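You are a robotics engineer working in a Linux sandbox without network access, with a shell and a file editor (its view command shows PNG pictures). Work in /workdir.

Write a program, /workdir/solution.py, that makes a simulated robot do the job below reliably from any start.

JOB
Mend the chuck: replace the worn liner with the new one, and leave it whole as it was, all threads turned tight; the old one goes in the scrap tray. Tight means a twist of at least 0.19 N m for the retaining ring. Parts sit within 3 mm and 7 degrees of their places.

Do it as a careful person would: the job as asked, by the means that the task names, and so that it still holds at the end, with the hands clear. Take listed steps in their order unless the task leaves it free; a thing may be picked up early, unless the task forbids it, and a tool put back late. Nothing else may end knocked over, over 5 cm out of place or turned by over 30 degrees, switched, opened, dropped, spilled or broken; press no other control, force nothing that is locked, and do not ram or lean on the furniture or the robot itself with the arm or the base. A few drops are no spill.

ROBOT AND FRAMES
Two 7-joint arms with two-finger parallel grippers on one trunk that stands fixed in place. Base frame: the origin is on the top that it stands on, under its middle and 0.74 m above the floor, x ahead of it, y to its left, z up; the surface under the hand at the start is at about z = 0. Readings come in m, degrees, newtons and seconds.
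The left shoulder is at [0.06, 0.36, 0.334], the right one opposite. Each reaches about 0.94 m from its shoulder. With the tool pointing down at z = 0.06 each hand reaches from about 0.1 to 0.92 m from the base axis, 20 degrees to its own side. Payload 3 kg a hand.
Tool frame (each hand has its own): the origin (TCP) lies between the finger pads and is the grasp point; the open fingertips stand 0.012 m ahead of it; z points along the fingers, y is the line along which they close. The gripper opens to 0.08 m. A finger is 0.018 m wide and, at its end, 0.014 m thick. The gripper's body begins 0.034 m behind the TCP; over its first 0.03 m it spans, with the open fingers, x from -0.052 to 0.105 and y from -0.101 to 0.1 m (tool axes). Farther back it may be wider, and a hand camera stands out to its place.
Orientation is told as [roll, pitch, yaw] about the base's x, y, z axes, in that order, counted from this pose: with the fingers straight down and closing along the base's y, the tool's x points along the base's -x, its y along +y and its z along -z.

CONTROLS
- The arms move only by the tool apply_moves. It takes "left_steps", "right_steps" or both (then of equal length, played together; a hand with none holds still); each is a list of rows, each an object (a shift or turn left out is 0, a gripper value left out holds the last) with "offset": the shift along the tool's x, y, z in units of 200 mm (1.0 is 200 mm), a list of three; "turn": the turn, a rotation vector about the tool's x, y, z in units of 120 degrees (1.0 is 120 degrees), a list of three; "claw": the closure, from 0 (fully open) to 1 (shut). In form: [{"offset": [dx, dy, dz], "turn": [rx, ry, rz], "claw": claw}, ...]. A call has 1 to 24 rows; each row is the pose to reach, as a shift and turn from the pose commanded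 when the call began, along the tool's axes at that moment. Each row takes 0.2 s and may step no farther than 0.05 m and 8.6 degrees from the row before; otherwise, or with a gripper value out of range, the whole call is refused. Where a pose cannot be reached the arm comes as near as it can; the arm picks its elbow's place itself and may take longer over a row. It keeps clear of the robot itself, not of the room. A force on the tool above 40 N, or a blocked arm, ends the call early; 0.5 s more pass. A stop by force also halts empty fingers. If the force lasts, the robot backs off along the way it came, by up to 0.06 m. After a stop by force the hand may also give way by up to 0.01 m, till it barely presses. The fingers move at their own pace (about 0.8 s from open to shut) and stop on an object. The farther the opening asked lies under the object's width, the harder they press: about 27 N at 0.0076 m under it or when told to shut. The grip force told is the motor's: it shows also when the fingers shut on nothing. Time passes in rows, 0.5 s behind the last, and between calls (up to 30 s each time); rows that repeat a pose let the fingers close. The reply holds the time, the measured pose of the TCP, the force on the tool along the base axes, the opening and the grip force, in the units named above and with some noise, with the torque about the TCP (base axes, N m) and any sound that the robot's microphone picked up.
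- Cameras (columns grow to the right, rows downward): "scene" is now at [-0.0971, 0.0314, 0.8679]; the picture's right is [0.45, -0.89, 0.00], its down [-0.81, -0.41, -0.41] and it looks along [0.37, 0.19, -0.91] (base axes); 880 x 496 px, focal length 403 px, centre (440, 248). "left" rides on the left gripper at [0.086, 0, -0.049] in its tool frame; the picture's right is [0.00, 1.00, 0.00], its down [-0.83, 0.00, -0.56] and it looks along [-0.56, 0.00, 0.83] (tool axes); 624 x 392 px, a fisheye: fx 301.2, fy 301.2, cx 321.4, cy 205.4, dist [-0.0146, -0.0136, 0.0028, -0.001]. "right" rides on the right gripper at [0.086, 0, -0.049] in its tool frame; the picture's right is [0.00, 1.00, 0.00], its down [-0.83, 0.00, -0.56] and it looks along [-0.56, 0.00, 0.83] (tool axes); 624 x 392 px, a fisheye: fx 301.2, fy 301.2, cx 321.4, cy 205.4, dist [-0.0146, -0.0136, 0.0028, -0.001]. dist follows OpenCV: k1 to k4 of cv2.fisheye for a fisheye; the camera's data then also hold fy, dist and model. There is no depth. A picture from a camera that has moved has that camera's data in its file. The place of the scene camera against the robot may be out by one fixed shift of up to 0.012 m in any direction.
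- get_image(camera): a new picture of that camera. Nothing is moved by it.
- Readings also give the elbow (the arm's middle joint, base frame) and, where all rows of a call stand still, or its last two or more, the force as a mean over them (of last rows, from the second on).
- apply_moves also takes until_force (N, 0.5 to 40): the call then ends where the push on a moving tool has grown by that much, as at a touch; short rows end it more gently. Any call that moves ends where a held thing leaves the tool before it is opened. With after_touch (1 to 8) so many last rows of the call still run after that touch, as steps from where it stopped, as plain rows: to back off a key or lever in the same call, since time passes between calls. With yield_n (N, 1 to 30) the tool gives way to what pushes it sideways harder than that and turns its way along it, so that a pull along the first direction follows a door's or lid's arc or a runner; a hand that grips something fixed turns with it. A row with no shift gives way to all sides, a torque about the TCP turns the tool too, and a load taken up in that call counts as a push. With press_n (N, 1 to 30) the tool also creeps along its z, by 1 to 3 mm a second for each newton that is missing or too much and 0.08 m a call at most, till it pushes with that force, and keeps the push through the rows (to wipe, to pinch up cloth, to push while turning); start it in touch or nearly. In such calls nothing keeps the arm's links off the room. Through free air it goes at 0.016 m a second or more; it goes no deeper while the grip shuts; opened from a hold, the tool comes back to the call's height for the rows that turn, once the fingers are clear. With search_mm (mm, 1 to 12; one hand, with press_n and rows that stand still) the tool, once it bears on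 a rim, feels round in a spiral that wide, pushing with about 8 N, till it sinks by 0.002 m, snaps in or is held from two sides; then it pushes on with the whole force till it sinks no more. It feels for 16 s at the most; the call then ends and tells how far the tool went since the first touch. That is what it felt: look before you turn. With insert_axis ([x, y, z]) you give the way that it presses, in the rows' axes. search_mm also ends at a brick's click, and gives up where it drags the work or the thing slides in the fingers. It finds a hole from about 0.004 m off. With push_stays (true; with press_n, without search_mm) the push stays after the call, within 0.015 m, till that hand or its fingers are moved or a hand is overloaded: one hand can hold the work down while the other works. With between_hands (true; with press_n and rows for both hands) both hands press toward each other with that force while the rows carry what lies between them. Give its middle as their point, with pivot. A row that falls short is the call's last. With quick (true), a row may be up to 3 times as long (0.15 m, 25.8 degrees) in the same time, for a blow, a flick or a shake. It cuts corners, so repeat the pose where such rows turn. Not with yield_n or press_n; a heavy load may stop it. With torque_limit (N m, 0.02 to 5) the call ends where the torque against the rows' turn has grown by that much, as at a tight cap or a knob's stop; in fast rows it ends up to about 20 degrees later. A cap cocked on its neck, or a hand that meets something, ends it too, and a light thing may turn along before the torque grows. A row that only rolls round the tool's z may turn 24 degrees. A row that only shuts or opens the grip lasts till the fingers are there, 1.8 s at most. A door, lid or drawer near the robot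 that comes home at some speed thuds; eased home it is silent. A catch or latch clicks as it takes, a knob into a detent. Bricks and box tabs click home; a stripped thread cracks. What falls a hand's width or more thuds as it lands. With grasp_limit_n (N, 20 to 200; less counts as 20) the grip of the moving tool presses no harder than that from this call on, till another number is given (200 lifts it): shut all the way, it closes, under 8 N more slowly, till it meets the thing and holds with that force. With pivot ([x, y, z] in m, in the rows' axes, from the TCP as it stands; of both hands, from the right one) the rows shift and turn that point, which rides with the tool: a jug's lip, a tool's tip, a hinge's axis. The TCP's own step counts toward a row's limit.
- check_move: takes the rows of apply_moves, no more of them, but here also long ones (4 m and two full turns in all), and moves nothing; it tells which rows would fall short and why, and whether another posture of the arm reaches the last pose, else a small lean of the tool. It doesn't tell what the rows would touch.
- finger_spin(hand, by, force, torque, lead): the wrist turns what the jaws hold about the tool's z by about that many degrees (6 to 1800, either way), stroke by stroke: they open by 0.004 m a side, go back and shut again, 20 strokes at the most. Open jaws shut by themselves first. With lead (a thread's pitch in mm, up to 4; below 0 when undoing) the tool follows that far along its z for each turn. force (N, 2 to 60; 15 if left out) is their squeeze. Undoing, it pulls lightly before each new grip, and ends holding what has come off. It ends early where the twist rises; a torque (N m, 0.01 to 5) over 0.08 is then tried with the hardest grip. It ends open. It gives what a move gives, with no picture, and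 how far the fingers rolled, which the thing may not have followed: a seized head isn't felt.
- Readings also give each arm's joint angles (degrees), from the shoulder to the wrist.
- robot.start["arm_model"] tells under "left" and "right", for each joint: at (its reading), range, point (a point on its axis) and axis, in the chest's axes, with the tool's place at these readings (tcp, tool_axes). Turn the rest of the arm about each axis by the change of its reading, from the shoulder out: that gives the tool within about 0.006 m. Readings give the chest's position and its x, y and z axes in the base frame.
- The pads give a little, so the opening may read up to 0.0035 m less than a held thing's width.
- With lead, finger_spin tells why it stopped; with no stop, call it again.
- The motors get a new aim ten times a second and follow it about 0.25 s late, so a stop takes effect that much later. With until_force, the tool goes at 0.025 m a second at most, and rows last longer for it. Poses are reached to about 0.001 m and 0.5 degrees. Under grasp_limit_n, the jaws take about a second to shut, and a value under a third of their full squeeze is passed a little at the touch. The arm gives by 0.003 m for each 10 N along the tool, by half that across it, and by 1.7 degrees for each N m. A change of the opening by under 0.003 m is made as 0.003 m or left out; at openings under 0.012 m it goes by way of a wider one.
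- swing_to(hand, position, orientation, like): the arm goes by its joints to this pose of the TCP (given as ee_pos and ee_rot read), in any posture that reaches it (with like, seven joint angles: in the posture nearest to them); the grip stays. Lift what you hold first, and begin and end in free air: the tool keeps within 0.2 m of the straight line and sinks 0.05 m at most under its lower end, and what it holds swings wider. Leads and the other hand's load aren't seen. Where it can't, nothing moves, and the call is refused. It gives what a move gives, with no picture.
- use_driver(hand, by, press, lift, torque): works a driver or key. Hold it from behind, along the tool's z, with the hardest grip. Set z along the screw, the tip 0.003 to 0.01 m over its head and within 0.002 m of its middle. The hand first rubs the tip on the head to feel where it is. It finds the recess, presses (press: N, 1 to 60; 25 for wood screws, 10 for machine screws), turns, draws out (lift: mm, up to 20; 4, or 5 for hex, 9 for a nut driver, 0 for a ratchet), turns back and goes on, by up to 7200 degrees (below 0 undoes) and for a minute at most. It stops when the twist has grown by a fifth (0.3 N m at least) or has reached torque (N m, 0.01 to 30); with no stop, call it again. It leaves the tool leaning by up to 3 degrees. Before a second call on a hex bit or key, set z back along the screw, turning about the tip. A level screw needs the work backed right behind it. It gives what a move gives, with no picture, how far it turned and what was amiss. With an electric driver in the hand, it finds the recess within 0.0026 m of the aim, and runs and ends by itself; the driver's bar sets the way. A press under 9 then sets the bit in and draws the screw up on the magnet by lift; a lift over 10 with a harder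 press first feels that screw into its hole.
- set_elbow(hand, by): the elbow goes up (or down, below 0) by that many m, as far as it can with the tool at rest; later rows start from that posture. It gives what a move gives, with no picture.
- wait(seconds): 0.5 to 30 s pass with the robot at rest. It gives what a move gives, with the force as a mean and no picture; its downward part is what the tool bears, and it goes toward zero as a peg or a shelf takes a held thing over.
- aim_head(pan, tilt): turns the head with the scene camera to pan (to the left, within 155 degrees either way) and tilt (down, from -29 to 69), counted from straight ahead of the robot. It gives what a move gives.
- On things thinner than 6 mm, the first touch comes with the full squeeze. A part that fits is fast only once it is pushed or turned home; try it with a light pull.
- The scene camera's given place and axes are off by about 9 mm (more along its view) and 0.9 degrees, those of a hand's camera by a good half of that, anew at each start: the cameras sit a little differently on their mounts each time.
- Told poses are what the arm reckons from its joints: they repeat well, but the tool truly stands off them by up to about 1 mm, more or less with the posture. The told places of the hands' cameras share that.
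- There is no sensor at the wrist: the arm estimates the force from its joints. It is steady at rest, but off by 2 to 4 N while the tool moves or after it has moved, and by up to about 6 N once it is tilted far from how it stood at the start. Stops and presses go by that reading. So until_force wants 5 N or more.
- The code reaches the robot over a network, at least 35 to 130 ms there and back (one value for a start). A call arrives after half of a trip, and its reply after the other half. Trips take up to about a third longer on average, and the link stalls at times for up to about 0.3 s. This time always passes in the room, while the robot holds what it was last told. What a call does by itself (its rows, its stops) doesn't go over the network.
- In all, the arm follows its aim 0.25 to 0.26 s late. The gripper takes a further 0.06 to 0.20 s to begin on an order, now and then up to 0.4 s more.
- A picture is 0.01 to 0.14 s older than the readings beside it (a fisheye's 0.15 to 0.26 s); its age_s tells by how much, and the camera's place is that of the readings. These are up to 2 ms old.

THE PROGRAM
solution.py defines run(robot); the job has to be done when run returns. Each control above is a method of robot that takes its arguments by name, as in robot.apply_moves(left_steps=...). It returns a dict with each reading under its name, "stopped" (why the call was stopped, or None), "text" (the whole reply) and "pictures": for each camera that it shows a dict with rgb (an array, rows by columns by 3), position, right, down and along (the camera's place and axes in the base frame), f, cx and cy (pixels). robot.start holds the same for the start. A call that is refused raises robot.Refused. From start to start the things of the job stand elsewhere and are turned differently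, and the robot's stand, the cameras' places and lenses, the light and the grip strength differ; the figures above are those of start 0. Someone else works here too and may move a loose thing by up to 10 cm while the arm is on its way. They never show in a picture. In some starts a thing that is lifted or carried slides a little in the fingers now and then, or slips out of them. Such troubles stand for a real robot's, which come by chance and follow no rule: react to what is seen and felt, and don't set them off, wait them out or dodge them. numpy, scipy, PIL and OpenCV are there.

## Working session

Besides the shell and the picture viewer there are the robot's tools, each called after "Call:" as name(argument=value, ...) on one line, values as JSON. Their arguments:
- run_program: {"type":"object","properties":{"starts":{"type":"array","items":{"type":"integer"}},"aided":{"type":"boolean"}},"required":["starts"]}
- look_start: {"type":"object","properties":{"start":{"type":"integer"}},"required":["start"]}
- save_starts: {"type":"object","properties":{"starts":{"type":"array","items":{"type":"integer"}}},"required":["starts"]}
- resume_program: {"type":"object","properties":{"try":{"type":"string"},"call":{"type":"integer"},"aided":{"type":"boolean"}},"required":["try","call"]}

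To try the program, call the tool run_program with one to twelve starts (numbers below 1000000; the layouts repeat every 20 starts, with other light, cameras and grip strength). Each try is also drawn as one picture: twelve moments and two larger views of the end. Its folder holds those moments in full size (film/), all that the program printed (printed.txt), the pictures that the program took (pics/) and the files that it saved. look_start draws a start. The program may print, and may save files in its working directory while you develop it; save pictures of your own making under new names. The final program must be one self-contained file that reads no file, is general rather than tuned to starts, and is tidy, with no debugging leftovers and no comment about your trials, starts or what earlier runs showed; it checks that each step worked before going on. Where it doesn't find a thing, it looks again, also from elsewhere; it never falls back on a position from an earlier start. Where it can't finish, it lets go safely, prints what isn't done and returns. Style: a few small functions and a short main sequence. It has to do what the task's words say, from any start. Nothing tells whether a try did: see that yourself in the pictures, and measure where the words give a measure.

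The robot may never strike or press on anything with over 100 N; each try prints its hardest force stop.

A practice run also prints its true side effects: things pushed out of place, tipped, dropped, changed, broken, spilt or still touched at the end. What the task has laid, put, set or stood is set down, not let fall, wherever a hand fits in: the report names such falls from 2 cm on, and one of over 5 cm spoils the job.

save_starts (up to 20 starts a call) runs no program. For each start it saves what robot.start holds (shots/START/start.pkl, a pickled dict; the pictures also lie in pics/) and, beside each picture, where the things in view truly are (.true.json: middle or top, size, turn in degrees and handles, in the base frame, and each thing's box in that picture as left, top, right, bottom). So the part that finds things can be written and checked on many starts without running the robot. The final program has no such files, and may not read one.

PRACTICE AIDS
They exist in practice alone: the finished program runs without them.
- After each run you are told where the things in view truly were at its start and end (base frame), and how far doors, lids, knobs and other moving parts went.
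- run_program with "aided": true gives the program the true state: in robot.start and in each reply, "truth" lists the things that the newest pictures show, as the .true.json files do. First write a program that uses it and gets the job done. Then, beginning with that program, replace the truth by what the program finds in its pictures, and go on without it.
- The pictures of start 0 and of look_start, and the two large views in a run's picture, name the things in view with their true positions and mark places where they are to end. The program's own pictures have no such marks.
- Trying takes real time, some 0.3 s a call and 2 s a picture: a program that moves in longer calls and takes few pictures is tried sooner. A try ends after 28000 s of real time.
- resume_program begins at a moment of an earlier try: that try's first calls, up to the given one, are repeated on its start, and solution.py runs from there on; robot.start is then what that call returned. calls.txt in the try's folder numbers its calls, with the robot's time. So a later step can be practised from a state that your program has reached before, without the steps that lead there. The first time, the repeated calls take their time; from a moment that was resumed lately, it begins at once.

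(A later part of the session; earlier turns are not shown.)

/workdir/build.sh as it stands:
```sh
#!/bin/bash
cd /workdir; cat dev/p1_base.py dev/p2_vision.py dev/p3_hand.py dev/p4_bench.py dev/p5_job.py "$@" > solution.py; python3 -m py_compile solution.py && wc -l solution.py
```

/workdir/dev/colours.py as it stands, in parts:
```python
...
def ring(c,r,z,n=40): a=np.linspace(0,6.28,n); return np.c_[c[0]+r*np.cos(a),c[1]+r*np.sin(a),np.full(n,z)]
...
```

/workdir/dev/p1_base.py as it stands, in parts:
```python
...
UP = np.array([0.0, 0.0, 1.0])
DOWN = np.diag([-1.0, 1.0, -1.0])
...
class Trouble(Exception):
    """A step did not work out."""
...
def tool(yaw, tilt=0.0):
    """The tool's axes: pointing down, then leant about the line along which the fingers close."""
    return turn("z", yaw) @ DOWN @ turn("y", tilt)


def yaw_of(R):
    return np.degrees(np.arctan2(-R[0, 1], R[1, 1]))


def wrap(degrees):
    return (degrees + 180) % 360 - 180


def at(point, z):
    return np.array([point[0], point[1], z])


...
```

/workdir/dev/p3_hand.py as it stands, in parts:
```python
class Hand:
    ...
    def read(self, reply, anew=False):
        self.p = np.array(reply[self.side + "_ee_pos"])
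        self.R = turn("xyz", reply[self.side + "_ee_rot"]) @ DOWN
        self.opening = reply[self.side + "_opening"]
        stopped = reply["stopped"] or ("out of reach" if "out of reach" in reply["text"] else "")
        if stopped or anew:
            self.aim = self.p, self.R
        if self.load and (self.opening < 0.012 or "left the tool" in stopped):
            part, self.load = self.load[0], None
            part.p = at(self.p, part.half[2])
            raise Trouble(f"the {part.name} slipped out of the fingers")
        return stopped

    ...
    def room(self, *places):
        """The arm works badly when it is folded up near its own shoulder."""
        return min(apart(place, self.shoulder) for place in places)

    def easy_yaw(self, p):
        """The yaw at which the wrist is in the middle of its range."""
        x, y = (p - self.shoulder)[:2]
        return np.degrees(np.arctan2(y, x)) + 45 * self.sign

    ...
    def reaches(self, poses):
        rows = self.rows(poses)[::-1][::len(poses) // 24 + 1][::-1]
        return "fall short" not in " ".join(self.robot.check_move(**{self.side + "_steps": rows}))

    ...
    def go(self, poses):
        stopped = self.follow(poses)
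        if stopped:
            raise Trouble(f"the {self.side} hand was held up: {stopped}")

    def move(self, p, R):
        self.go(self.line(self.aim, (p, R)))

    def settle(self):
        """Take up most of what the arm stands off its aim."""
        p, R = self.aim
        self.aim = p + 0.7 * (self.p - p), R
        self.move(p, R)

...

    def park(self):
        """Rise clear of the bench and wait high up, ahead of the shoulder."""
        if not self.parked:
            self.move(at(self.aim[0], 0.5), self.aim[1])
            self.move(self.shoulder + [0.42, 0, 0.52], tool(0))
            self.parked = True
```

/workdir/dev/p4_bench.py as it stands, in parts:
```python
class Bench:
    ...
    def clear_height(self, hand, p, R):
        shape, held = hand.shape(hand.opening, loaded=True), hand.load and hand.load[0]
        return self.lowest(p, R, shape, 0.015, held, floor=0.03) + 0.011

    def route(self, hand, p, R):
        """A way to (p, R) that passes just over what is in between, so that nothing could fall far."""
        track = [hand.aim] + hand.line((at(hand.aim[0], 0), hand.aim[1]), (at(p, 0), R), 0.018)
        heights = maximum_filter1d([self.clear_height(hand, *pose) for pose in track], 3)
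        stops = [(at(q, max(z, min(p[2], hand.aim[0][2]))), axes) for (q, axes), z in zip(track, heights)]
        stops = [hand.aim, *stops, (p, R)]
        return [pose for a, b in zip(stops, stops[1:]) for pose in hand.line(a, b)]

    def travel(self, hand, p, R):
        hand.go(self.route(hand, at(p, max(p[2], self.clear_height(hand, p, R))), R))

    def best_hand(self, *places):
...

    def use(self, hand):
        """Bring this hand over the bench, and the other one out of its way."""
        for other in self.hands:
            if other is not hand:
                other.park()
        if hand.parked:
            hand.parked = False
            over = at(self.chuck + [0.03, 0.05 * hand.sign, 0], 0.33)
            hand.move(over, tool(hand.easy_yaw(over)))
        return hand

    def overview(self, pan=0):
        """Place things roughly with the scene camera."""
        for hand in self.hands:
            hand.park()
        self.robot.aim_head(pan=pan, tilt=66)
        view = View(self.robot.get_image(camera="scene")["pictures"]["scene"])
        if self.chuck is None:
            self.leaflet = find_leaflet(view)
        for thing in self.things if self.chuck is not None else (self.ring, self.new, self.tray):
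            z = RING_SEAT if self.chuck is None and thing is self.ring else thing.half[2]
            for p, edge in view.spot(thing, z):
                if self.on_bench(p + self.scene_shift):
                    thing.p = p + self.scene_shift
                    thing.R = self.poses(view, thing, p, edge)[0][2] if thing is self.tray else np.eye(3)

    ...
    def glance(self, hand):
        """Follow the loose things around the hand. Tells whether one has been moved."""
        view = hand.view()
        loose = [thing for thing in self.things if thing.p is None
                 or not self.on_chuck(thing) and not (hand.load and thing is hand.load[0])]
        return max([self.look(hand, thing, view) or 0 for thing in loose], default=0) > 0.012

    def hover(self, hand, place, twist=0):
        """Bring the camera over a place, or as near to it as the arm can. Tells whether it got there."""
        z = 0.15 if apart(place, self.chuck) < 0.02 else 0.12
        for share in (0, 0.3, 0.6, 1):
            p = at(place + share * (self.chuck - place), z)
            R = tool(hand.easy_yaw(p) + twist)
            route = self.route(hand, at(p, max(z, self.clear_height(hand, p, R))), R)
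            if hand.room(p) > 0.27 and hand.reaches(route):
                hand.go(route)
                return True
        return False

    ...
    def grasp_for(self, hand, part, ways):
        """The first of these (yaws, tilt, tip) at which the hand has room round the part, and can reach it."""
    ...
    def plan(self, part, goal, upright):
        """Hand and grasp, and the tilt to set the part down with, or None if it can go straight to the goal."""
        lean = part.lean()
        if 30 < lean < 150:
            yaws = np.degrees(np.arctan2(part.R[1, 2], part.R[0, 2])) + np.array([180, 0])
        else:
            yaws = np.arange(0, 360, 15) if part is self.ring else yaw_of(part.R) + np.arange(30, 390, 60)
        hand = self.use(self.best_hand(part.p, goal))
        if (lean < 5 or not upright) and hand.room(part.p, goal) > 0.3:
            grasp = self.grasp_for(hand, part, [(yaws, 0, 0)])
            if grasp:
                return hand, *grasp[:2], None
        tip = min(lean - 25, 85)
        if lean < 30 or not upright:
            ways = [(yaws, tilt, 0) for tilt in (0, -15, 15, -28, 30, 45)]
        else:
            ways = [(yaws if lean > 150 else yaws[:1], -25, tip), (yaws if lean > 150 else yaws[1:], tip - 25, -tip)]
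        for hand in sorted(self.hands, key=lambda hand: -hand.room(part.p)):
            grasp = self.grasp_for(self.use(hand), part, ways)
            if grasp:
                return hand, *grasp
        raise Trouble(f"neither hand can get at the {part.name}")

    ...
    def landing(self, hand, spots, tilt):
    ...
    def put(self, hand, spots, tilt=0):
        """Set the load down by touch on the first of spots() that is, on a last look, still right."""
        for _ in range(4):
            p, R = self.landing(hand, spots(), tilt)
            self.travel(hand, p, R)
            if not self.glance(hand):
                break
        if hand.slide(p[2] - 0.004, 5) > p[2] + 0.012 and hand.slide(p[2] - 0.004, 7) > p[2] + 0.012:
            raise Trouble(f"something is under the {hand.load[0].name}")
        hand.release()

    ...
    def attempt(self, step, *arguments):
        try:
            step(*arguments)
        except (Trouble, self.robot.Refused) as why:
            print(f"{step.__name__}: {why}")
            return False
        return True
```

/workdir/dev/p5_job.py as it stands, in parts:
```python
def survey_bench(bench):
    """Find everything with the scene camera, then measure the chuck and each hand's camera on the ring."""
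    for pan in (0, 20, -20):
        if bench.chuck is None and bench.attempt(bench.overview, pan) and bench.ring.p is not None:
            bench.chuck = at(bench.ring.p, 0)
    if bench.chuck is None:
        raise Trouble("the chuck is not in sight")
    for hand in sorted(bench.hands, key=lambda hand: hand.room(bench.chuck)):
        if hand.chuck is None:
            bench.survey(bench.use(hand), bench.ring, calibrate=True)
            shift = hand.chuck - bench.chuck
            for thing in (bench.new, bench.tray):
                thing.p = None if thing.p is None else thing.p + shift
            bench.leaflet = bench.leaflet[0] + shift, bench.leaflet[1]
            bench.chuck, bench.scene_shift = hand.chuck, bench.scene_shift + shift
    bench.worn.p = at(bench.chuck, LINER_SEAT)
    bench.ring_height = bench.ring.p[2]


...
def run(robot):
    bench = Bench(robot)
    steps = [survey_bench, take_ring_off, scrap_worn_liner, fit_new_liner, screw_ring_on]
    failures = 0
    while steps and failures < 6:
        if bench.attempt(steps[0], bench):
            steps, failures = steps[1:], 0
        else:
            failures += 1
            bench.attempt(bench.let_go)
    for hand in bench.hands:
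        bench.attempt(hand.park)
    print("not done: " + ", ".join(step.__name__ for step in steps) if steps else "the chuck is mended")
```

```bash
cd /workdir && python3 - <<'E'
import re
def sub(f,a,b):
    s=open(f).read(); assert s.count(a)==1,(f,a,s.count(a)); open(f,'w').write(s.replace(a,b))
h='dev/p3_hand.py'; b='dev/p4_bench.py'; j='dev/p5_job.py'
sub(h,'''        self.opening = reply[self.side + "_opening"]
''','''        self.opening, self.joints = reply[self.side + "_opening"], reply[self.side + "_joint angles"]
''')
s=open(h).read(); i=s.index('    def park(self):')
open(h,'w').write(s[:i].rstrip()+'\n')
sub(h,'''    def settle(self):
''','''    def swing(self, p, R):
        """Go there by the joints, to the posture that has the elbow on top."""
        easy = self.easy_yaw(p)
        like = [self.sign * easy - 45, 0, 0, 130, 0, 60, self.sign * wrap(easy - yaw_of(R)) - 45]
        angles = Rotation.from_matrix(R @ DOWN).as_euler("xyz", degrees=True)
        self.aim = p, R
        if self.read(self.robot.swing_to(hand=self.side, position=list(p), orientation=list(angles), like=like), True):
            raise Trouble(f"the {self.side} arm was held up")

    def untwist(self):
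        """A twisted upper arm would throw the elbow out sideways: rise and straighten it. Tells whether it did."""
        twisted = abs(self.joints[2]) > 60 and not self.load
        if twisted:
            self.move(self.aim[0] + 0.1 * UP, self.aim[1])
            self.swing(*self.aim)
        return twisted

    def settle(self):
''')
sub(h,'''        self.aim = p, R
        if self.read(self.robot.swing_to''','''        if self.read(self.robot.swing_to''')
sub(b,'''        hand.go(self.route(hand, at(p, max(p[2], self.clear_height(hand, p, R))), R))
''','''        p = at(p, max(p[2], self.clear_height(hand, p, R)))
        hand.untwist()
        hand.go(self.route(hand, p, R))
        if hand.untwist():
            hand.move(p, R)
''')
sub(b,'''    def use(self, hand):
        """Bring this hand over the bench, and the other one out of its way."""
        for other in self.hands:
            if other is not hand:
                other.park()
        if hand.parked:
            hand.parked = False
            over = at(self.chuck + [0.03, 0.05 * hand.sign, 0], 0.33)
            hand.move(over, tool(hand.easy_yaw(over)))
        return hand
''','''    def gate(self, hand):
        """The pose, high over the chuck, by which a hand comes and goes."""
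        p = at(self.chuck + [0.03, 0.05 * hand.sign, 0], 0.33)
        return p, tool(hand.easy_yaw(p))

    def park(self, hand):
        """Rise clear of the bench and wait high up, ahead of the shoulder."""
        if not hand.parked:
            if self.chuck is None:
                hand.move(at(hand.aim[0], 0.5), hand.aim[1])
            else:
                self.travel(hand, *self.gate(hand))
            hand.swing(hand.shoulder + [0.42, 0, 0.52], tool(0))
            hand.parked = True

    def use(self, hand):
        """Bring this hand over the bench, and the other one out of its way."""
        for other in self.hands:
            if other is not hand:
                self.park(other)
        if hand.parked:
            hand.parked = False
            hand.swing(*self.gate(hand))
        return hand
''')
sub(b,'''            hand.park()
        self.robot.aim_head''','''            self.park(hand)
        self.robot.aim_head''')
sub(b,'''            route = self.route(hand, at(p, max(z, self.clear_height(hand, p, R))), R)
            if hand.room(p) > 0.27 and hand.reaches(route):
                hand.go(route)
                return True
''','''            p[2] = max(z, self.clear_height(hand, p, R))
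            if hand.room(p) > 0.27 and hand.reaches(self.route(hand, p, R)):
                self.travel(hand, p, R)
                return True
''')
sub(b,'''            grasp = self.grasp_for(self.use(hand), part, ways)
''','''            self.hover(self.use(hand), self.chuck)
            grasp = self.grasp_for(hand, part, ways)
''')
sub(b,'''        for _ in range(4):
            p, R = self.landing(hand, spots(), tilt)
            self.travel(hand, p, R)
            if not self.glance(hand):
                break
''','''        for _ in range(4):
            self.travel(hand, *self.landing(hand, spots(), tilt))
            if not self.glance(hand):
                break
        p, R = self.landing(hand, spots(), tilt)
        self.travel(hand, p, R)
''')
sub(j,'''        bench.attempt(hand.park)
''','''        bench.attempt(bench.park, hand)
''')
sub(j,'''    bench.ring_height = bench.ring.p[2]
''','')
E
./build.sh dev/logger.py
```

```text
840 solution.py
```

Call:
run_program(starts=[1,17,3,6,8,9,11,12,14,15,16,18], aided=true)

```text
start 1: the program ran to its end; ended at 407 s after 182 calls; force stops 0; side effects: none; picture: runs/026_start1/film.png
truly, at the start (base frame, m): new liner middle [0.231, -0.244, 0.013], turned 7.0 degrees; retaining ring middle [0.18, -0.04, 0.077], turned -90.0 degrees; worn liner middle [0.18, -0.04, 0.073], turned -90.0 degrees; scrap tray top [0.177, 0.135, 0.004], turned -61.0 degrees; serviced bin middle [0.482, -0.58, 0.038], turned -92.0 degrees; leaflet middle [0.448, 0.053, 0.133], turned -91.0 degrees
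truly, at the end (base frame, m): new liner middle [0.18, -0.04, 0.073], turned 30.0 degrees; retaining ring middle [0.18, -0.04, 0.077], turned -160.0 degrees; worn liner middle [0.18, 0.136, 0.017], turned -30.0 degrees; scrap tray top [0.176, 0.135, 0.004], turned -61.0 degrees
the chuck is mended @182

start 17: the program ran to its end; ended at 414 s after 594 calls; force stops 0; side effects: none; picture: runs/026_start17/film.png
truly, at the start (base frame, m): new liner middle [0.133, -0.25, 0.013], turned -10.0 degrees; retaining ring middle [0.23, 0.01, 0.077], turned -90.0 degrees; worn liner middle [0.23, 0.01, 0.073], turned -90.0 degrees; scrap tray top [0.221, 0.216, 0.004], turned -102.0 degrees; leaflet middle [0.479, -0.013, 0.133], turned -70.0 degrees; waiting bin middle [0.54, 0.56, 0.038], turned -87.0 degrees
truly, at the end (base frame, m): new liner middle [0.133, -0.25, 0.013], turned -10.0 degrees; retaining ring middle [0.184, 0.111, 0.015], turned -18.0 degrees; worn liner middle [0.223, 0.217, 0.017], turned -90.0 degrees; scrap tray top [0.221, 0.217, 0.004], turned -102.0 degrees
fit_new_liner: neither hand can get at the new liner @191
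fit_new_liner: neither hand can get at the new liner @271
fit_new_liner: neither hand can get at the new liner @351
fit_new_liner: neither hand can get at the new liner @431
fit_new_liner: neither hand can get at the new liner @511
fit_new_liner: neither hand can get at the new liner @591
not done: fit_new_liner, screw_ring_on @594

start 3: the program ran to its end; ended at 393 s after 181 calls; force stops 0; side effects: none; picture: runs/026_start3/film.png
truly, at the start (base frame, m): new liner middle [0.184, -0.154, 0.013], turned -124.0 degrees; retaining ring middle [0.28, -0.09, 0.077], turned -90.0 degrees; worn liner middle [0.28, -0.09, 0.073], turned -90.0 degrees; scrap tray top [0.194, 0.07, 0.004], turned -95.0 degrees; leaflet middle [0.571, -0.133, 0.133], turned -85.0 degrees; serviced bin middle [0.582, -0.63, 0.038], turned -92.0 degrees
truly, at the end (base frame, m): new liner middle [0.28, -0.09, 0.073], turned -149.0 degrees; retaining ring middle [0.28, -0.09, 0.077], turned -88.0 degrees; worn liner middle [0.199, 0.069, 0.017], turned -59.0 degrees; scrap tray top [0.194, 0.07, 0.004], turned -95.0 degrees
the chuck is mended @181

start 6: the program ran to its end; ended at 391 s after 191 calls; force stops 0; side effects: none; picture: runs/026_start6/film.png
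truly, at the start (base frame, m): new liner middle [0.434, -0.053, 0.013], turned 116.0 degrees; retaining ring middle [0.33, -0.09, 0.077], turned -90.0 degrees; worn liner middle [0.33, -0.09, 0.073], turned -90.0 degrees; scrap tray top [0.238, 0.082, 0.004], turned -52.0 degrees; leaflet middle [0.627, -0.071, 0.133], turned -85.0 degrees
truly, at the end (base frame, m): new liner middle [0.33, -0.09, 0.073], turned 152.0 degrees; retaining ring middle [0.33, -0.09, 0.077], turned 104.0 degrees; worn liner middle [0.237, 0.08, 0.017], turned -90.0 degrees; scrap tray top [0.238, 0.082, 0.004], turned -52.0 degrees
the chuck is mended @191

start 8: the program ran to its end; ended at 401 s after 186 calls; force stops 0; side effects: none; picture: runs/026_start8/film.png
truly, at the start (base frame, m): new liner middle [0.285, -0.236, 0.013], turned 76.0 degrees; retaining ring middle [0.33, -0.09, 0.077], turned -90.0 degrees; worn liner middle [0.33, -0.09, 0.073], turned -90.0 degrees; scrap tray top [0.222, 0.076, 0.004], turned -70.0 degrees; leaflet middle [0.584, -0.108, 0.133], turned -105.0 degrees; serviced bin middle [0.632, -0.63, 0.038], turned -92.0 degrees; scrap tray middle [0.222, 0.076, 0.014], turned -70.0 degrees
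truly, at the end (base frame, m): new liner middle [0.33, -0.09, 0.073], turned 90.0 degrees; retaining ring middle [0.33, -0.09, 0.077], turned 89.0 degrees; worn liner middle [0.226, 0.076, 0.017], turned -30.0 degrees; scrap tray top [0.223, 0.076, 0.004], turned -70.0 degrees
the chuck is mended @186

start 9: the program ran to its end; ended at 402 s after 191 calls; force stops 0; side effects: none; picture: runs/026_start9/film.png
truly, at the start (base frame, m): new liner middle [0.411, -0.063, 0.013], turned 45.0 degrees; retaining ring middle [0.33, -0.09, 0.077], turned -90.0 degrees; worn liner middle [0.33, -0.09, 0.073], turned -90.0 degrees; scrap tray top [0.242, 0.145, 0.004], turned -98.0 degrees; leaflet middle [0.601, 0.005, 0.133], turned -99.0 degrees; waiting bin middle [0.64, 0.46, 0.038], turned -87.0 degrees; serviced bin middle [0.632, -0.63, 0.038], turned -92.0 degrees
truly, at the end (base frame, m): new liner middle [0.33, -0.09, 0.073], turned 30.0 degrees; retaining ring middle [0.33, -0.09, 0.077], turned 91.0 degrees; worn liner middle [0.245, 0.144, 0.017], turned 0.0 degrees; scrap tray top [0.242, 0.145, 0.004], turned -98.0 degrees
the chuck is mended @191

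start 11: the program ran to its end; ended at 439 s after 211 calls; force stops 1, the hardest at 40 N; side effects: none; picture: runs/026_start11/film.png
truly, at the start (base frame, m): new liner middle [0.312, -0.107, 0.013], turned 104.0 degrees; retaining ring middle [0.33, 0.01, 0.077], turned -90.0 degrees; worn liner middle [0.33, 0.01, 0.073], turned -90.0 degrees; scrap tray top [0.256, 0.267, 0.004], turned -124.0 degrees; leaflet middle [0.556, -0.019, 0.133], turned -86.0 degrees; waiting bin middle [0.64, 0.56, 0.038], turned -87.0 degrees; scrap tray middle [0.256, 0.267, 0.014], turned -124.0 degrees
truly, at the end (base frame, m): new liner middle [0.33, 0.01, 0.073], turned 91.0 degrees; retaining ring middle [0.33, 0.01, 0.077], turned 2.0 degrees; worn liner middle [0.257, 0.267, 0.017], turned -120.0 degrees; scrap tray top [0.256, 0.267, 0.004], turned -124.0 degrees
screw_ring_on: the ring slipped out of the fingers @175
the chuck is mended @211

start 12: the program ran to its end; ended at 390 s after 185 calls; force stops 0; side effects: none; picture: runs/026_start12/film.png
truly, at the start (base frame, m): new liner middle [0.29, -0.138, 0.013], turned -110.0 degrees; retaining ring middle [0.33, 0.11, 0.077], turned -90.0 degrees; worn liner middle [0.33, 0.11, 0.073], turned -90.0 degrees; scrap tray top [0.238, 0.217, 0.004], turned -72.0 degrees; leaflet middle [0.574, 0.129, 0.133], turned -85.0 degrees; serviced bin middle [0.632, -0.43, 0.038], turned -92.0 degrees; scrap tray middle [0.238, 0.217, 0.014], turned -72.0 degrees
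truly, at the end (base frame, m): new liner middle [0.33, 0.11, 0.073], turned -91.0 degrees; retaining ring middle [0.33, 0.11, 0.077], turned -175.0 degrees; worn liner middle [0.234, 0.22, 0.017], turned -91.0 degrees; scrap tray top [0.238, 0.217, 0.004], turned -72.0 degrees
the chuck is mended @185

start 14: the program ran to its end; ended at 391 s after 184 calls; force stops 0; side effects: none; picture: runs/026_start14/film.png
truly, at the start (base frame, m): new liner middle [0.271, -0.155, 0.013], turned 140.0 degrees; retaining ring middle [0.33, 0.01, 0.077], turned -90.0 degrees; worn liner middle [0.33, 0.01, 0.073], turned -90.0 degrees; scrap tray top [0.204, 0.199, 0.004], turned -53.0 degrees; leaflet middle [0.582, 0.047, 0.133], turned -79.0 degrees; waiting bin middle [0.64, 0.56, 0.038], turned -87.0 degrees; scrap tray middle [0.204, 0.199, 0.014], turned -53.0 degrees
truly, at the end (base frame, m): new liner middle [0.33, 0.01, 0.073], turned 150.0 degrees; retaining ring middle [0.33, 0.01, 0.077], turned -177.0 degrees; worn liner middle [0.201, 0.203, 0.017], turned -60.0 degrees; scrap tray top [0.204, 0.2, 0.004], turned -53.0 degrees
the chuck is mended @184

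start 15: the program ran to its end; ended at 440 s after 190 calls; force stops 0; side effects: none; picture: runs/026_start15/film.png
truly, at the start (base frame, m): new liner middle [0.222, -0.048, 0.013], turned -31.0 degrees; retaining ring middle [0.33, -0.09, 0.077], turned -90.0 degrees; worn liner middle [0.33, -0.09, 0.073], turned -90.0 degrees; scrap tray top [0.255, 0.159, 0.004], turned -73.0 degrees; leaflet middle [0.59, 0.003, 0.133], turned -98.0 degrees; scrap tray middle [0.255, 0.159, 0.014], turned -73.0 degrees; waiting bin middle [0.64, 0.46, 0.038], turned -87.0 degrees
truly, at the end (base frame, m): new liner middle [0.33, -0.09, 0.073], turned -30.0 degrees; retaining ring middle [0.33, -0.09, 0.077], turned 76.0 degrees; worn liner middle [0.259, 0.157, 0.017], turned -30.0 degrees; scrap tray top [0.256, 0.159, 0.004], turned -73.0 degrees
the chuck is mended @190

start 16: the program ran to its end; ended at 371 s after 182 calls; force stops 0; side effects: none; picture: runs/026_start16/film.png
truly, at the start (base frame, m): new liner middle [0.39, 0.084, 0.013], turned 18.0 degrees; retaining ring middle [0.33, 0.01, 0.077], turned -90.0 degrees; worn liner middle [0.33, 0.01, 0.073], turned -90.0 degrees; scrap tray top [0.277, 0.239, 0.004], turned -123.0 degrees; leaflet middle [0.552, -0.006, 0.133], turned -97.0 degrees; scrap tray middle [0.277, 0.239, 0.014], turned -123.0 degrees
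truly, at the end (base frame, m): new liner middle [0.33, 0.01, 0.073], turned 30.0 degrees; retaining ring middle [0.33, 0.01, 0.077], turned 90.0 degrees; worn liner middle [0.28, 0.239, 0.017], turned -90.0 degrees; scrap tray top [0.278, 0.239, 0.004], turned -123.0 degrees
the chuck is mended @182

start 18: the program ran to its end; ended at 374 s after 173 calls; force stops 0; side effects: none; picture: runs/026_start18/film.png
truly, at the start (base frame, m): new liner middle [0.281, 0.149, 0.013], turned 7.0 degrees; retaining ring middle [0.33, 0.06, 0.077], turned -90.0 degrees; worn liner middle [0.33, 0.06, 0.073], turned -90.0 degrees; scrap tray top [0.322, 0.281, 0.004], turned -72.0 degrees; leaflet middle [0.584, -0.074, 0.133], turned -83.0 degrees; waiting bin middle [0.64, 0.61, 0.038], turned -87.0 degrees; scrap tray middle [0.322, 0.281, 0.014], turned -72.0 degrees
truly, at the end (base frame, m): new liner middle [0.33, 0.06, 0.073], turned 30.0 degrees; retaining ring middle [0.33, 0.06, 0.077], turned -89.0 degrees; worn liner middle [0.321, 0.285, 0.017], turned -90.0 degrees; scrap tray top [0.322, 0.282, 0.004], turned -72.0 degrees
screw_ring_on: the ring slipped out of the fingers @151
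the chuck is mended @173
```

```bash
cd /workdir; python3 dev/sum.py '026*'; sed -n '/^10[5-9] /,/^150 /p' runs/026_start17/log.txt | cut -c1-260 | tail -48
```

```text
start1 spin 1042.0T 1.0T | hard | search 160s | flange 2.53 2.67 1.34 | chk 26
    look r1 n4 w2 w2 n2 n1 r2 r1 | survey r0.9/-0.5 r0.4/-0.5 w0.4/-1.1/-0.4° n0.4/-0.6/-1.0° r0.4/-0.5
start3 spin 1049.0T 1.0T | hard | search | flange 2.38 0.88 2.37 1.23 | chk 26
    look r1 w1 r4 w1 n1 n0 r2 r1 | survey r0.8/-0.5 r0.4/-0.5 w0.5/-1.3/0.7° n0.8/-0.1/0.2° r0.3/-0.5
start6 spin 1032.0T 1.0T | hard | search 147s | flange 2.44 2.47 1.36 | chk 27
    look r1 n3 w3 w5 n1 n3 n1 r1 r2 | survey r1.3/-0.5 r1.3/-0.5 w0.7/-0.6/0.1° n1.0/-0.2/-0.6° r1.3/-0.3
start8 spin 1032.0T 1.0T | hard | search 142s | flange 2.43 0.83 2.41 1.12 | chk 26
    look r1 w2 r4 w2 n1 n1 r1 r1 | survey r0.4/-0.5 r0.7/-0.5 w0.7/-1.0/-0.6° n0.3/-0.6/0.0° r0.8/-0.3
start9 spin 1032.0T 1.0T | hard | search 146s | flange 2.47 2.39 1.29 | chk 27
    look r1 n3 w2 w5 n2 n1 r2 r1 | survey r0.6/-0.5 r1.1/-0.5 w1.3/-0.7/1.2° n1.8/-0.3/0.9° r1.1/-0.7
start11 spin 1042.0T 1.0T | hard 86F | search 148s 192s | flange 1.59 1.23 2.32 1.11 0.83 1.02 0.82 | chk 28
    look r1 r3 w6 r5 w1 n1 n1 r2 r1 r1 r1 | survey r0.8/-0.5 r0.7/-0.5 w0.2/-1.7/1.4° n0.6/-0.8/0.8° r0.1/-1.2
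start12 spin 1032.0T 1.0T | hard | search 137s | flange 1.75 0.82 1.17 0.83 | chk 27
    look r1 w1 r4 w1 n1 n1 n1 r1 r1 | survey r1.0/-0.5 r0.2/-0.5 w0.7/-1.3/1.3° n0.6/-0.4/1.4° r0.2/-0.8
start14 spin 1042.0T 1.0T | hard | search 135s 165s | flange 1.62 0.96 0.90 | chk 27
    look r1 n15 n14 w1 w0 n2 n1 r2 r1 | survey r0.3/-0.5 r1.0/-0.5 w1.1/-1.1/0.6° n1.2/-0.2/0.2° r0.8/-0.1
start15 spin 1080.0? 2.0T 1.0T | hard | search 143s 170- | flange 2.45 2.42 1.37 | chk 26
    look r0 n11 w0 w1 n1 n1 r1 r1 | survey r1.0/-0.5 r0.4/-0.5 w0.4/-0.4/-0.4° n0.4/-0.3/-0.2° r0.4/-0.6
start16 spin 1042.0T 1.0T | hard | search 138s | flange 1.60 -0.65 -0.34 1.43 0.98 0.75 | chk 27
    look r1 r22 r24 w1 r5 w1 n1 n1 r1 r1 | survey r0.7/-0.5 r0.9/-0.5 w1.0/-1.3/0.0° n1.6/-0.7/1.5° r0.9/-0.5
start17 spin | hard | search | flange 1.81 2.00 | chk 430
    look r1 w1 r3 w1 n2 n2 n1 n1 n2 n2 | survey r0.7/-0.5 r0.4/-0.5 w1.2/-1.8/0.0°
start18 spin 1032.0T 1.0T | hard | search 128s | flange 1.76 1.11 0.80 2.05 | chk 27
    look r1 n6 w1 n4 w1 n2 n1 r2 r1 r2 | survey r0.6/-0.5 r1.3/-0.5 w0.8/-1.3/-0.6° n1.1/-0.5/-0.6° r0.9/-0.4
110 apply r  n12 d[ -1.5  -0.8 -87. ] w[ 0.  0. 61.]  | t190 [0.2204, 0.2174, 0.12] [-0.2, -0.1, 119.9] op 0.0595 F[ 1  1 -1] q[ 81  26  -6 117   5  37 -48] 
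111 get_i r {'camera': 'right'} new[0.133, -0.25, 0.013] y-10.0 t0 ret[0.184, 0.111, 0.015] y-18.0 t0 wor[0.223, 0.217, 0.017] y-90.0 t0
   LOOK worn liner [0.2222 0.2169 0.017 ] yaw30.2 lean0 moved 1.8
112 get_i r {'camera': 'right'} new[0.133, -0.25, 0.013] y-10.0 t0 ret[0.184, 0.111, 0.015] y-18.0 t0 wor[0.223, 0.217, 0.017] y-90.0 t0
## DBG flange 2.00 1.0
   LOOK ring [0.1829 0.1088 0.0145] yaw-4.3 lean0 moved 3.3
   LOOK new liner none
   LOOK worn liner [0.2222 0.2173 0.017 ] yaw30.5 lean0 moved 0.4
   LOOK scrap tray [0.2221 0.2149 0.014 ] yaw77.5 lean0 moved 1.6
113 apply r  n18 d[ 155.7   43.8 -210. ] w[ 0.  0. 10.]  | t196 [0.2592, 0.0596, 0.3299] [-0.1, -0.1, 110.2] op 0.0595 F[1 1 1] q[ 78 -14 -12 135  -4  59 -43] 
114 swing r {'hand': 'right', 'position': [np.float64(0.48), np.float64(-0.36), np.float64(0.52)], 'orientation': [np.float64(0.0), np.float64(0.0), np.float64(0.0)], 'like': [np.float64(0.0), 0, 0, 130, 0, 60, np.float64(0.0)]} | t199 [0.4803, -0.3604, 0.52] 
115 swing l {'hand': 'left', 'position': [np.float64(0.2595621802300491), np.float64(-0.040116893568550735), np.float64(0.33)], 'orientation': [np.float64(0.0), np.float64(0.0), np.float64(-108.49182836766506)], 'like': [np.float64(63.49182836766505), 0, 0, 13
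116 check l  n23 d[-242.1  -58.2  209.4] w[ 0. -0. 20.]  left hand would fall short: row 20, 21, 22, 23 (row 20: the arm would meet the other arm; short by 0.008 m and 1.0 degrees; no cle
117 check l  n19 d[-158.1  -54.2  209.5] w[ 0. -0. 16.]  every row is in reach
118 apply l  n19 d[-158.1  -54.2  209.5] w[ 0. -0. 16.]  | t206 [0.1579, -0.1727, 0.1206] [-0.3, -0.1, -124.4] op 0.0800 F[-1 -2 -1] q[ 70  19   9 129  -5  33 -42] 
119 get_i r {'camera': 'left'} new[0.133, -0.25, 0.013] y-10.0 t0 ret[0.184, 0.111, 0.015] y-18.0 t0 wor[0.223, 0.217, 0.017] y-90.0 t0
   LOOK new liner [ 0.1326 -0.2516  0.013 ] yaw-7.6 lean0 moved 4.1
120 check l  n9 d[-79.4  22.8  97. ] w[ 0.  0. 33.]  left hand would fall short: row 7, 8, 9 (row 7: the arm would meet the other arm; short by 0.012 m and 5.0 degrees; no clear postu
121 check l  n9 d[-79.4  22.8  97. ] w[ -0.  -0. -27.]  left hand would fall short: row 7, 8, 9 (row 7: the arm would meet the other arm; short by 0.013 m and 4.0 degrees; no clear postu
122 check l  n16 d[-79.4  22.8  97. ] w[-0. -0. 93.]  left hand would fall short: row 9, 10, 11, 12, 13, 14, 15, 16 (row 9: the arm would meet the robot's body; short by 0.006 m and 7.
123 check l  n15 d[-79.4  22.8  97. ] w[ -0.  -0. -87.]  left hand would fall short: row 10, 11, 12, 13, 14, 15 (row 10: the arm would meet the robot's body; short by 0.006 m and 6.0 degr
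124 check l  n12 d[-79.4  22.8  97. ] w[ -0.  -0. 153.]  left hand would fall short: row 5, 6, 7, 8, 9, 10, 11, 12 (row 5: the arm would meet the robot's body; short by 0.003 m and 6.0 de
125 check l  n14 d[191.  -45.4 -30. ] w[ -0.  -0. -15.]  every row is in reach
126 apply l  n14 d[191.  -45.4 -30. ] w[ -0.  -0. -15.]  | t210 [0.2287, 0.0105, 0.1504] [0.0, -0.2, -109.4] op 0.0800 F[ 1 -1  0] q[ 60  -6   5 158   2  28 -46] 
127 check l  n20 d[-278.8   -5.8  127. ] w[ 0.  0. 48.]  left hand would fall short: row 18, 19, 20 (row 18: the arm would meet the other arm; short by 0.011 m and 2.0 degrees; no clear p
128 check l  n20 d[-278.8   -5.8  127. ] w[ -0.  -0. -12.]  left hand would fall short: row 18, 19, 20 (row 18: the arm would meet the other arm; short by 0.012 m and 1.0 degrees; no clear p
129 check l  n19 d[-278.8   -5.8  127. ] w[ -0.  -0. 108.]  left hand would fall short: row 14, 15, 16, 17, 18, 19 (row 14: the arm would meet the robot's body; short by 0.004 m and 2.0 degr
130 check l  n19 d[-278.8   -5.8  127. ] w[ -0.  -0. -72.]  left hand would fall short: row 15, 16, 17, 18, 19 (row 15: the arm would meet the robot's body; short by 0.015 m and 4.0 degrees;
131 check l  n13 d[-278.8   -5.8  127. ] w[ -0.  -0. 168.]  left hand would fall short: row 11, 12, 13 (row 11: the arm would meet the robot's body; short by 0.026 m and 16.0 degrees; no cle
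132 check l  n21 d[-278.8   -5.8  127. ] w[  6. -14.  48.]  left hand would fall short: row 19, 20, 21 (row 19: the arm would meet the robot's body; short by 0.016 m and 3.0 degrees; no clea
133 check l  n21 d[-278.8   -5.8  127. ] w[ -2. -15. -12.]  left hand would fall short: row 19, 20, 21 (row 19: the arm would meet the robot's body; short by 0.019 m and 1.0 degrees; no clea
134 check l  n21 d[-278.8   -5.8  127. ] w[ 14. -10. 108.]  left hand would fall short: row 16, 17, 18, 19, 20, 21 (row 16: the arm would meet the robot's body; short by 0.018 m and 7.0 degr
135 check l  n20 d[-278.8   -5.8  127. ] w[ -9. -13. -71.]  left hand would fall short: row 15, 16, 17, 18, 19, 20 (row 15: the arm would meet the robot's body; short by 0.009 m and 2.0 degr
136 check l  n14 d[-278.8   -5.8  127. ] w[ 22.  -2. 167.]  left hand would fall short: row 10, 11, 12, 13, 14 (row 10: the arm would meet the robot's body; short by 0.005 m and 3.0 degrees;
137 check l  n21 d[-278.8   -5.8  127. ] w[-6. 14. 48.]  left hand would fall short: row 15, 16, 17, 18, 19, 20, 21 (row 15: the arm would meet the other arm; short by 0.009 m and 2.0 deg
138 check l  n21 d[-278.8   -5.8  127. ] w[  2.  15. -12.]  left hand would fall short: row 16, 17, 18, 19, 20, 21 (row 16: the arm would meet the other arm; short by 0.019 m and 1.0 degrees
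139 check l  n21 d[-278.8   -5.8  127. ] w[-14.  10. 108.]  left hand would fall short: row 15, 16, 17, 18, 19, 20, 21 (row 15: the arm would meet the robot's body; short by 0.009 m and 3.0 
140 check l  n20 d[-278.8   -5.8  127. ] w[  9.  13. -71.]  left hand would fall short: row 14, 15, 16, 17, 18, 19, 20 (row 14: the arm would meet the robot's body; short by 0.004 m and 1.0 
141 check l  n14 d[-278.8   -5.8  127. ] w[-22.   2. 167.]  left hand would fall short: row 12, 13, 14 (row 12: the arm would meet the robot's body; short by 0.01 m and 6.0 degrees; no clear
142 check l  n21 d[-278.8   -5.8  127. ] w[ 12. -26.  47.]  left hand would fall short: row 19, 20, 21 (row 19: the arm would meet the robot's body; short by 0.01 m and 2.0 degrees; no clear
143 check l  n21 d[-278.8   -5.8  127. ] w[ -3. -28. -11.]  left hand would fall short: row 19, 20, 21 (row 19: the arm would meet the robot's body; short by 0.004 m and 0.0 degrees; no clea
144 check l  n23 d[-278.8   -5.8  127. ] w[ 26. -19. 106.]  left hand would fall short: row 17, 18, 19, 20, 21, 22, 23 (row 17: the arm would meet the robot's body; short by 0.004 m and 2.0 
145 check l  n20 d[-278.8   -5.8  127. ] w[-17. -24. -70.]  left hand would fall short: row 15, 16, 17, 18, 19, 20 (row 15: the arm would meet the robot's body; short by 0.008 m and 2.0 degr
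146 check l  n15 d[-278.8   -5.8  127. ] w[ 41.  -4. 164.]  left hand would fall short: row 11, 12, 13, 14, 15 (row 11: the arm would meet the robot's body; short by 0.015 m and 10.0 degrees
147 check l  n21 d[-278.8   -5.8  127. ] w[-13.  28.  47.]  left hand would fall short: row 14, 15, 16, 17, 18, 19, 20, 21 (row 14: the arm would meet the other arm; short by 0.02 m and 4.0 
148 check l  n21 d[-278.8   -5.8  127. ] w[  3.  30. -11.]  left hand would fall short: row 14, 15, 16, 17, 18, 19, 20, 21 (row 14: the arm would meet the other arm; short by 0.008 m and 1.0
149 check l  n23 d[-278.8   -5.8  127. ] w[-28.  20. 106.]  left hand would fall short: row 16, 17, 18, 19, 20, 21, 22, 23 (row 16: the arm would meet the robot's body; short by 0.006 m and 
150 check l  n21 d[-278.8   -5.8  127. ] w[ 19.  26. -70.]  left hand would fall short: row 15, 16, 17, 18, 19, 20, 21 (row 15: the arm would meet the other arm; short by 0.014 m and 4.0 deg
```

```bash
cd /workdir && sed -n '/^166 /,/^200 /p' runs/026_start11/log.txt | cut -c1-330; echo; sed -n '/^146 /,/^163 /p' runs/026_start18/log.txt | cut -c1-330
```

```text
166 check r  n7 d[ -3.5  -0.4 102.5] w[-0. -0. 10.]  every row is in reach
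167 apply r  n1 d[0 0 0] w[0 0 0] claw 0.05 | t287 [0.2323, 0.1071, 0.1207] [0.3, -0.2, 114.7] op 0.0761 F[ 2  0 -3] q[ 66  13   3 138  -1  29 -45] 
168 apply r  n5 d[-3.5 -0.4 47.5] w[-0. -0. 10.]  | t289 [0.2304, 0.1114, 0.0737] [0.4, -0.2, 105.3] op 0.0761 F[ 1  0 -1] q[ 70  20   0 137   2  23 -37] 
169 apply r  n1 d[ 1.1 -0.1  0.8] w[ 0.  0. -0.]  | t289 [0.2305, 0.1104, 0.0726] [0.4, -0.2, 105.3] op 0.0761 F[0 0 0] q[ 70  20   0 137   2  23 -37] 
170 get_i r {'camera': 'right'} new[0.33, 0.01, 0.073] y91.0 t0 ret[0.23, 0.111, 0.015] y-4.0 t0 wor[0.257, 0.267, 0.017] y-120.0 t0
## DBG flange 0.83 1.0
   LOOK ring [0.2301 0.1103 0.0145] yaw-4.7 lean0 moved 1.0
171 apply r  n1 d[-0.6  0.7  0. ] w[ 0. -0.  0.]  | t291 [0.2305, 0.1104, 0.0726] [0.4, -0.2, 105.3] op 0.0761 F[0 0 0] q[ 70  20   0 137   2  23 -37] 
172 apply r {'until_force': 9} n19 d[ 0.  0. 55.] w[0. 0. 0.]  | t295 [0.23, 0.1102, 0.0179] [0.4, -0.2, 105.3] op 0.0761 F[ 1  0 -3] q[ 70  29   0 135   1  16 -36] 
173 apply r  n1 d[0 0 0] w[0 0 0] claw 1.00 | t297 [0.2299, 0.1104, 0.0179] [0.1, -0.1, 104.8] op 0.0557 F[ 1 -1 -2] q[ 71  29   0 135   1  16 -36] 
174 apply r {'until_force': 15} n7 d[ -0.  -0. -20.] w[0. 0. 0.]  | t299 [0.2304, 0.1096, 0.0378] [0.1, -0.1, 104.8] op 0.0557 F[ 0 -1 -4] q[ 70  26   0 136   1  18 -35] 
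175 apply r  n11 d[122.3 -71.3 -76.7] w[-0. -0.  6.]  | t300 [0.2663, 0.0747, 0.062] [0.3, -0.4, 102.8] op 0.0245 F[ 0 -1 -2] q[ 65  20   0 140   2  20 -40] STOP 4 (right hand): the held thing left the tool
## screw_ring_on: the ring slipped out of the fingers
176 apply r  n1 d[0 0 0] w[0 0 0] claw 0.03 | t302 [0.2662, 0.0745, 0.062] [0.4, -0.4, 102.9] op 0.0775 F[ 1 -1  0] q[ 65  20   0 140   2  20 -40] 
177 check r  n4 d[ -0.4   0.3 -58. ] w[ 0.  0. -7.]  every row is in reach
178 apply r  n4 d[ -0.4   0.3 -58. ] w[ 0.  0. -7.]  | t303 [0.2667, 0.0749, 0.1199] [0.0, 0.2, 109.6] op 0.0775 F[ 2 -1 -2] q[ 64  11   1 141  -1  28 -44] 
179 get_i r {'camera': 'right'} new[0.33, 0.01, 0.073] y91.0 t0 ret[0.25, 0.12, 0.015] y-5.0 t0 wor[0.257, 0.267, 0.017] y-120.0 t0
## DBG flange 1.02 1.0
   LOOK ring [0.2514 0.1199 0.0145] yaw-0.5 lean0 moved 47.6
180 check r  n8 d[-47.6  -1.1 102.5] w[-0. -0. 20.]  every row is in reach
181 apply r  n1 d[0 0 0] w[0 0 0] claw 0.05 | t304 [0.2666, 0.0748, 0.1201] [0.0, 0.3, 109.6] op 0.0775 F[ 1 -1 -2] q[ 64  11   1 141  -1  28 -44] 
182 apply r  n6 d[-47.6  -1.1  47.5] w[-0. -0. 20.]  | t306 [0.252, 0.1199, 0.0729] [0.3, 0.2, 90.1] op 0.0775 F[ 1 -2 -1] q[ 70  22  -1 133   1  25 -23] 
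183 apply r  n1 d[-0.   0.4  0.3] w[0. 0. 0.]  | t307 [0.2506, 0.1199, 0.0716] [0.3, 0.2, 90.2] op 0.0775 F[ 0 -1 -1] q[ 70  22  -1 133   1  25 -23] 
184 get_i r {'camera': 'right'} new[0.33, 0.01, 0.073] y91.0 t0 ret[0.25, 0.12, 0.015] y-5.0 t0 wor[0.257, 0.267, 0.017] y-120.0 t0
## DBG flange 0.82 1.0
   LOOK ring [0.2502 0.1194 0.0145] yaw2.3 lean0 moved 1.3
185 apply r  n1 d[0.6 1.2 0. ] w[-0. -0. -0.]  | t308 [0.2498, 0.12, 0.0719] [0.3, 0.2, 90.2] op 0.0775 F[ 1 -1 -1] q[ 70  22  -1 134   1  25 -23] 
186 apply r {'until_force': 9} n19 d[ 0.  0. 55.] w[0. 0. 0.]  | t312 [0.2501, 0.119, 0.0172] [0.3, 0.2, 90.2] op 0.0775 F[-2  0  0] q[ 71  30  -2 132   4  18 -24] 
187 apply r  n1 d[0 0 0] w[0 0 0] claw 1.00 | t314 [0.2502, 0.119, 0.0174] [-0.2, 0.2, 90.2] op 0.0555 F[-1  0 -1] q[ 71  30  -2 132   3  18 -24] 
188 apply r {'until_force': 15} n7 d[ -0.  -0. -20.] w[0. 0. 0.]  | t316 [0.2499, 0.1187, 0.0375] [-0.2, 0.2, 90.1] op 0.0555 F[ 1 -1 -5] q[ 71  27  -2 133   3  20 -24] 
189 apply r  n11 d[109.2 -80.5 -76.2] w[ 0.  0. -9.]  | t319 [0.3307, 0.0098, 0.1131] [-0.1, 0.1, 98.7] op 0.0555 F[ 0  0 -4] q[ 58   9  -4 146   1  25 -46] 
190 apply r  n1 d[-0.2 -0.  -0.4] w[ 0.  0. -0.]  | t320 [0.3306, 0.0098, 0.1134] [-0.1, 0.1, 98.7] op 0.0555 F[ 1 -1 -4] q[ 58   9  -4 146   1  25 -46] 
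191 apply r {'until_force': 5} n13 d[ 0.   0.  37.3] w[ 0.  0. -0.]  | t322 [0.3304, 0.0097, 0.0908] [-0.1, 0.1, 98.7] op 0.0555 F[ 1 -2 -3] q[ 58  13  -4 145   2  22 -46] STOP 10 (right hand): F changed by as much as was asked
192 apply r {'press_n': 6, 'search_mm': 3} n2 d[0 0 0] w[0 0 0]  | t327 [0.33, 0.009, 0.0856] [-0.1, 0.0, 98.7] op 0.0555 F[ 2 -1 -4] q[ 57  14  -3 145   2  21 -46] the right tool went since the first touch: [-0.0004, -0.0009, -0.005] / STOP 2 (right hand): it sank and bears again, or is held from two sides
193 apply r  n1 d[0 0 0] w[0 0 0] claw 0.05 | t328 [0.33, 0.009, 0.0856] [-0.1, 0.0, 98.7] op 0.0756 F[ 1 -1 -1] q[ 57  14  -3 145   2  21 -46] 
194 apply r  n1 d[0 0 0] w[0 0 0] claw 0.05 | t329 [0.33, 0.009, 0.0855] [-0.1, 0.0, 98.7] op 0.0756 F[ 1 -1 -1] q[ 57  14  -3 145   2  21 -46] 
195 apply r  n1 d[-1.4 -0.9  0. ] w[-0. -0. -0.]  | t330 [0.3301, 0.0107, 0.0855] [-0.1, 0.0, 98.7] op 0.0756 F[ 1 -1 -1] q[ 57  14  -3 145   2  21 -46] 
196 apply r  n1 d[-0.  -0.   0.1] w[0. 0. 0.]  | t330 [0.33, 0.0107, 0.0854] [-0.1, 0.0, 98.7] op 0.0756 F[ 1 -1 -1] q[ 57  14  -3 145   2  21 -46] 
197 finge r {'hand': 'right', 'by': 1300, 'lead': 2.0, 'torque': 0.32, 'force': 25} | t407 [0.3296, 0.0099, 0.0776] [0.0, 0.7, -21.8] op 0.0707 F[-1 -2 -2] q[ 77  16 -21 144  18  21  62] fingers rolled: 1042.0 / strokes: 8 / stopped: the twist at the wrist rose to the torque asked for
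198 finge r {'hand': 'right', 'by': 1300, 'lead': 2.0, 'torque': 0.32, 'force': 25} | t420 [0.3294, 0.01, 0.0774] [0.0, 0.8, -27.6] op 0.0704 F[ 0  1 -3] q[ 78  16 -21 144  19  21  68] fingers rolled: 1.0 / strokes: 2 / stopped: the twist at the wrist rose to the torque asked for
199 apply r  n1 d[0 0 0] w[0 0 0] claw 0.05 | t421 [0.3294, 0.01, 0.0774] [0.0, 0.8, -27.6] op 0.0754 F[ 0  1 -3] q[ 78  16 -21 144  19  21  68] 
200 check r  n7 d[ -0.2   0.4 -72.6] w[  0.  -1. -16.]  every row is in reach

146 get_i r {'camera': 'right'} new[0.33, 0.06, 0.073] y31.0 t0 ret[0.183, 0.063, 0.015] y-71.0 t0 wor[0.321, 0.285, 0.017] y-90.0 t0
## DBG flange 0.80 1.0
   LOOK ring [0.1841 0.0624 0.0145] yaw-2.4 lean0 moved 1.3
147 apply r  n1 d[-1.2 -0.2  0. ] w[-0. -0.  0.]  | t249 [0.1843, 0.0622, 0.0724] [0.4, 0.0, 119.7] op 0.0761 F[-2  0  1] q[ 79  14  -5 148   5  18 -50] 
148 apply r {'until_force': 9} n19 d[ 0. -0. 55.] w[0. 0. 0.]  | t254 [0.1844, 0.0627, 0.0177] [0.4, 0.0, 119.7] op 0.0761 F[-1  2  3] q[ 77  24  -2 146   6  10 -51] 
149 apply r  n1 d[0 0 0] w[0 0 0] claw 1.00 | t255 [0.1843, 0.0626, 0.0179] [0.3, 0.1, 119.7] op 0.0547 F[-2  2  2] q[ 77  24  -2 146   6  10 -51] 
150 apply r {'until_force': 15} n7 d[ -0.   0. -20.] w[0. 0. 0.]  | t258 [0.1843, 0.062, 0.0374] [0.2, 0.2, 119.7] op 0.0547 F[-3  2 -4] q[ 78  20  -3 147   5  13 -50] 
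151 apply r  n12 d[  76.1 -125.3  -77.1] w[-0.  0. 18.]  | t261 [0.3306, 0.059, 0.1147] [0.0, 0.1, 102.0] op 0.0149 F[-2  0  0] q[ 71  14 -13 138   6  29 -50] STOP 12 (right hand): the held thing left the tool
## screw_ring_on: the ring slipped out of the fingers
152 apply r  n1 d[0 0 0] w[0 0 0] claw 0.03 | t262 [0.3306, 0.059, 0.1147] [0.1, 0.1, 101.9] op 0.0778 F[-1  0 -1] q[ 71  14 -13 138   6  29 -49] 
153 check r  n4 d[  0.1   0.  -35.3] w[ 0. -0. -0.]  every row is in reach
154 apply r  n4 d[  0.1   0.  -35.3] w[ 0. -0. -0.]  | t264 [0.3304, 0.0584, 0.1499] [0.0, 0.1, 101.9] op 0.0778 F[-2  0 -1] q[ 71   9 -13 138   4  33 -48] 
155 get_i r {'camera': 'right'} new[0.33, 0.06, 0.073] y30.0 t0 ret[0.33, 0.06, 0.083] y-90.0 t0 wor[0.321, 0.285, 0.017] y-90.0 t0
## DBG flange 2.05 1.0
   LOOK ring [0.3313 0.0586 0.0836] yaw-2.0 lean0 moved 69.1
156 apply r  n1 d[0 0 0] w[0 0 0] claw 0.05 | t265 [0.3304, 0.0585, 0.1497] [0.1, 0.1, 101.9] op 0.0778 F[-2  0 -1] q[ 71   9 -13 138   4  33 -48] 
157 apply r  n1 d[ 0.1 -0.1 -0. ] w[ 0. -0.  0.]  | t266 [0.3304, 0.0585, 0.1497] [0.1, 0.1, 101.9] op 0.0778 F[-2  0  0] q[ 71   9 -13 138   4  33 -48] 
158 apply r  n3 d[-0.   0.  64.5] w[ 0.  0. -0.]  | t267 [0.3308, 0.0588, 0.0854] [0.1, 0.1, 101.8] op 0.0778 F[-2  0  2] q[ 69  19 -10 137   8  25 -50] 
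159 finge r {'hand': 'right', 'by': 1300, 'lead': 2.0, 'torque': 0.32, 'force': 25} | t341 [0.3301, 0.0594, 0.0785] [0.1, 0.4, -19.4] op 0.0698 F[-1 -1  1] q[ 72  20 -13 137  12  24  68] fingers rolled: 1032.0 / strokes: 8 / stopped: the twist at the wrist rose to the torque asked for
160 finge r {'hand': 'right', 'by': 1300, 'lead': 2.0, 'torque': 0.32, 'force': 25} | t354 [0.3303, 0.0593, 0.0782] [0.1, 0.4, -25.8] op 0.0707 F[-1  2  0] q[ 73  20 -14 137  13  24  74] fingers rolled: 1.0 / strokes: 2 / stopped: the twist at the wrist rose to the torque asked for
161 apply r  n1 d[0 0 0] w[0 0 0] claw 0.05 | t355 [0.3303, 0.0593, 0.0782] [0.1, 0.4, -25.8] op 0.0758 F[-1  2  0] q[ 73  20 -14 137  13  24  74] 
162 check r  n7 d[ -0.   -0.  -71.8] w[  0.  -0. -18.]  every row is in reach
163 apply r  n7 d[ -0.   -0.  -71.8] w[  0.  -0. -18.]  | t357 [0.331, 0.059, 0.1503] [-0.2, 0.1, -7.8] op 0.0758 F[-1  0  0] q[ 72   9 -14 138   4  34  62] 
```

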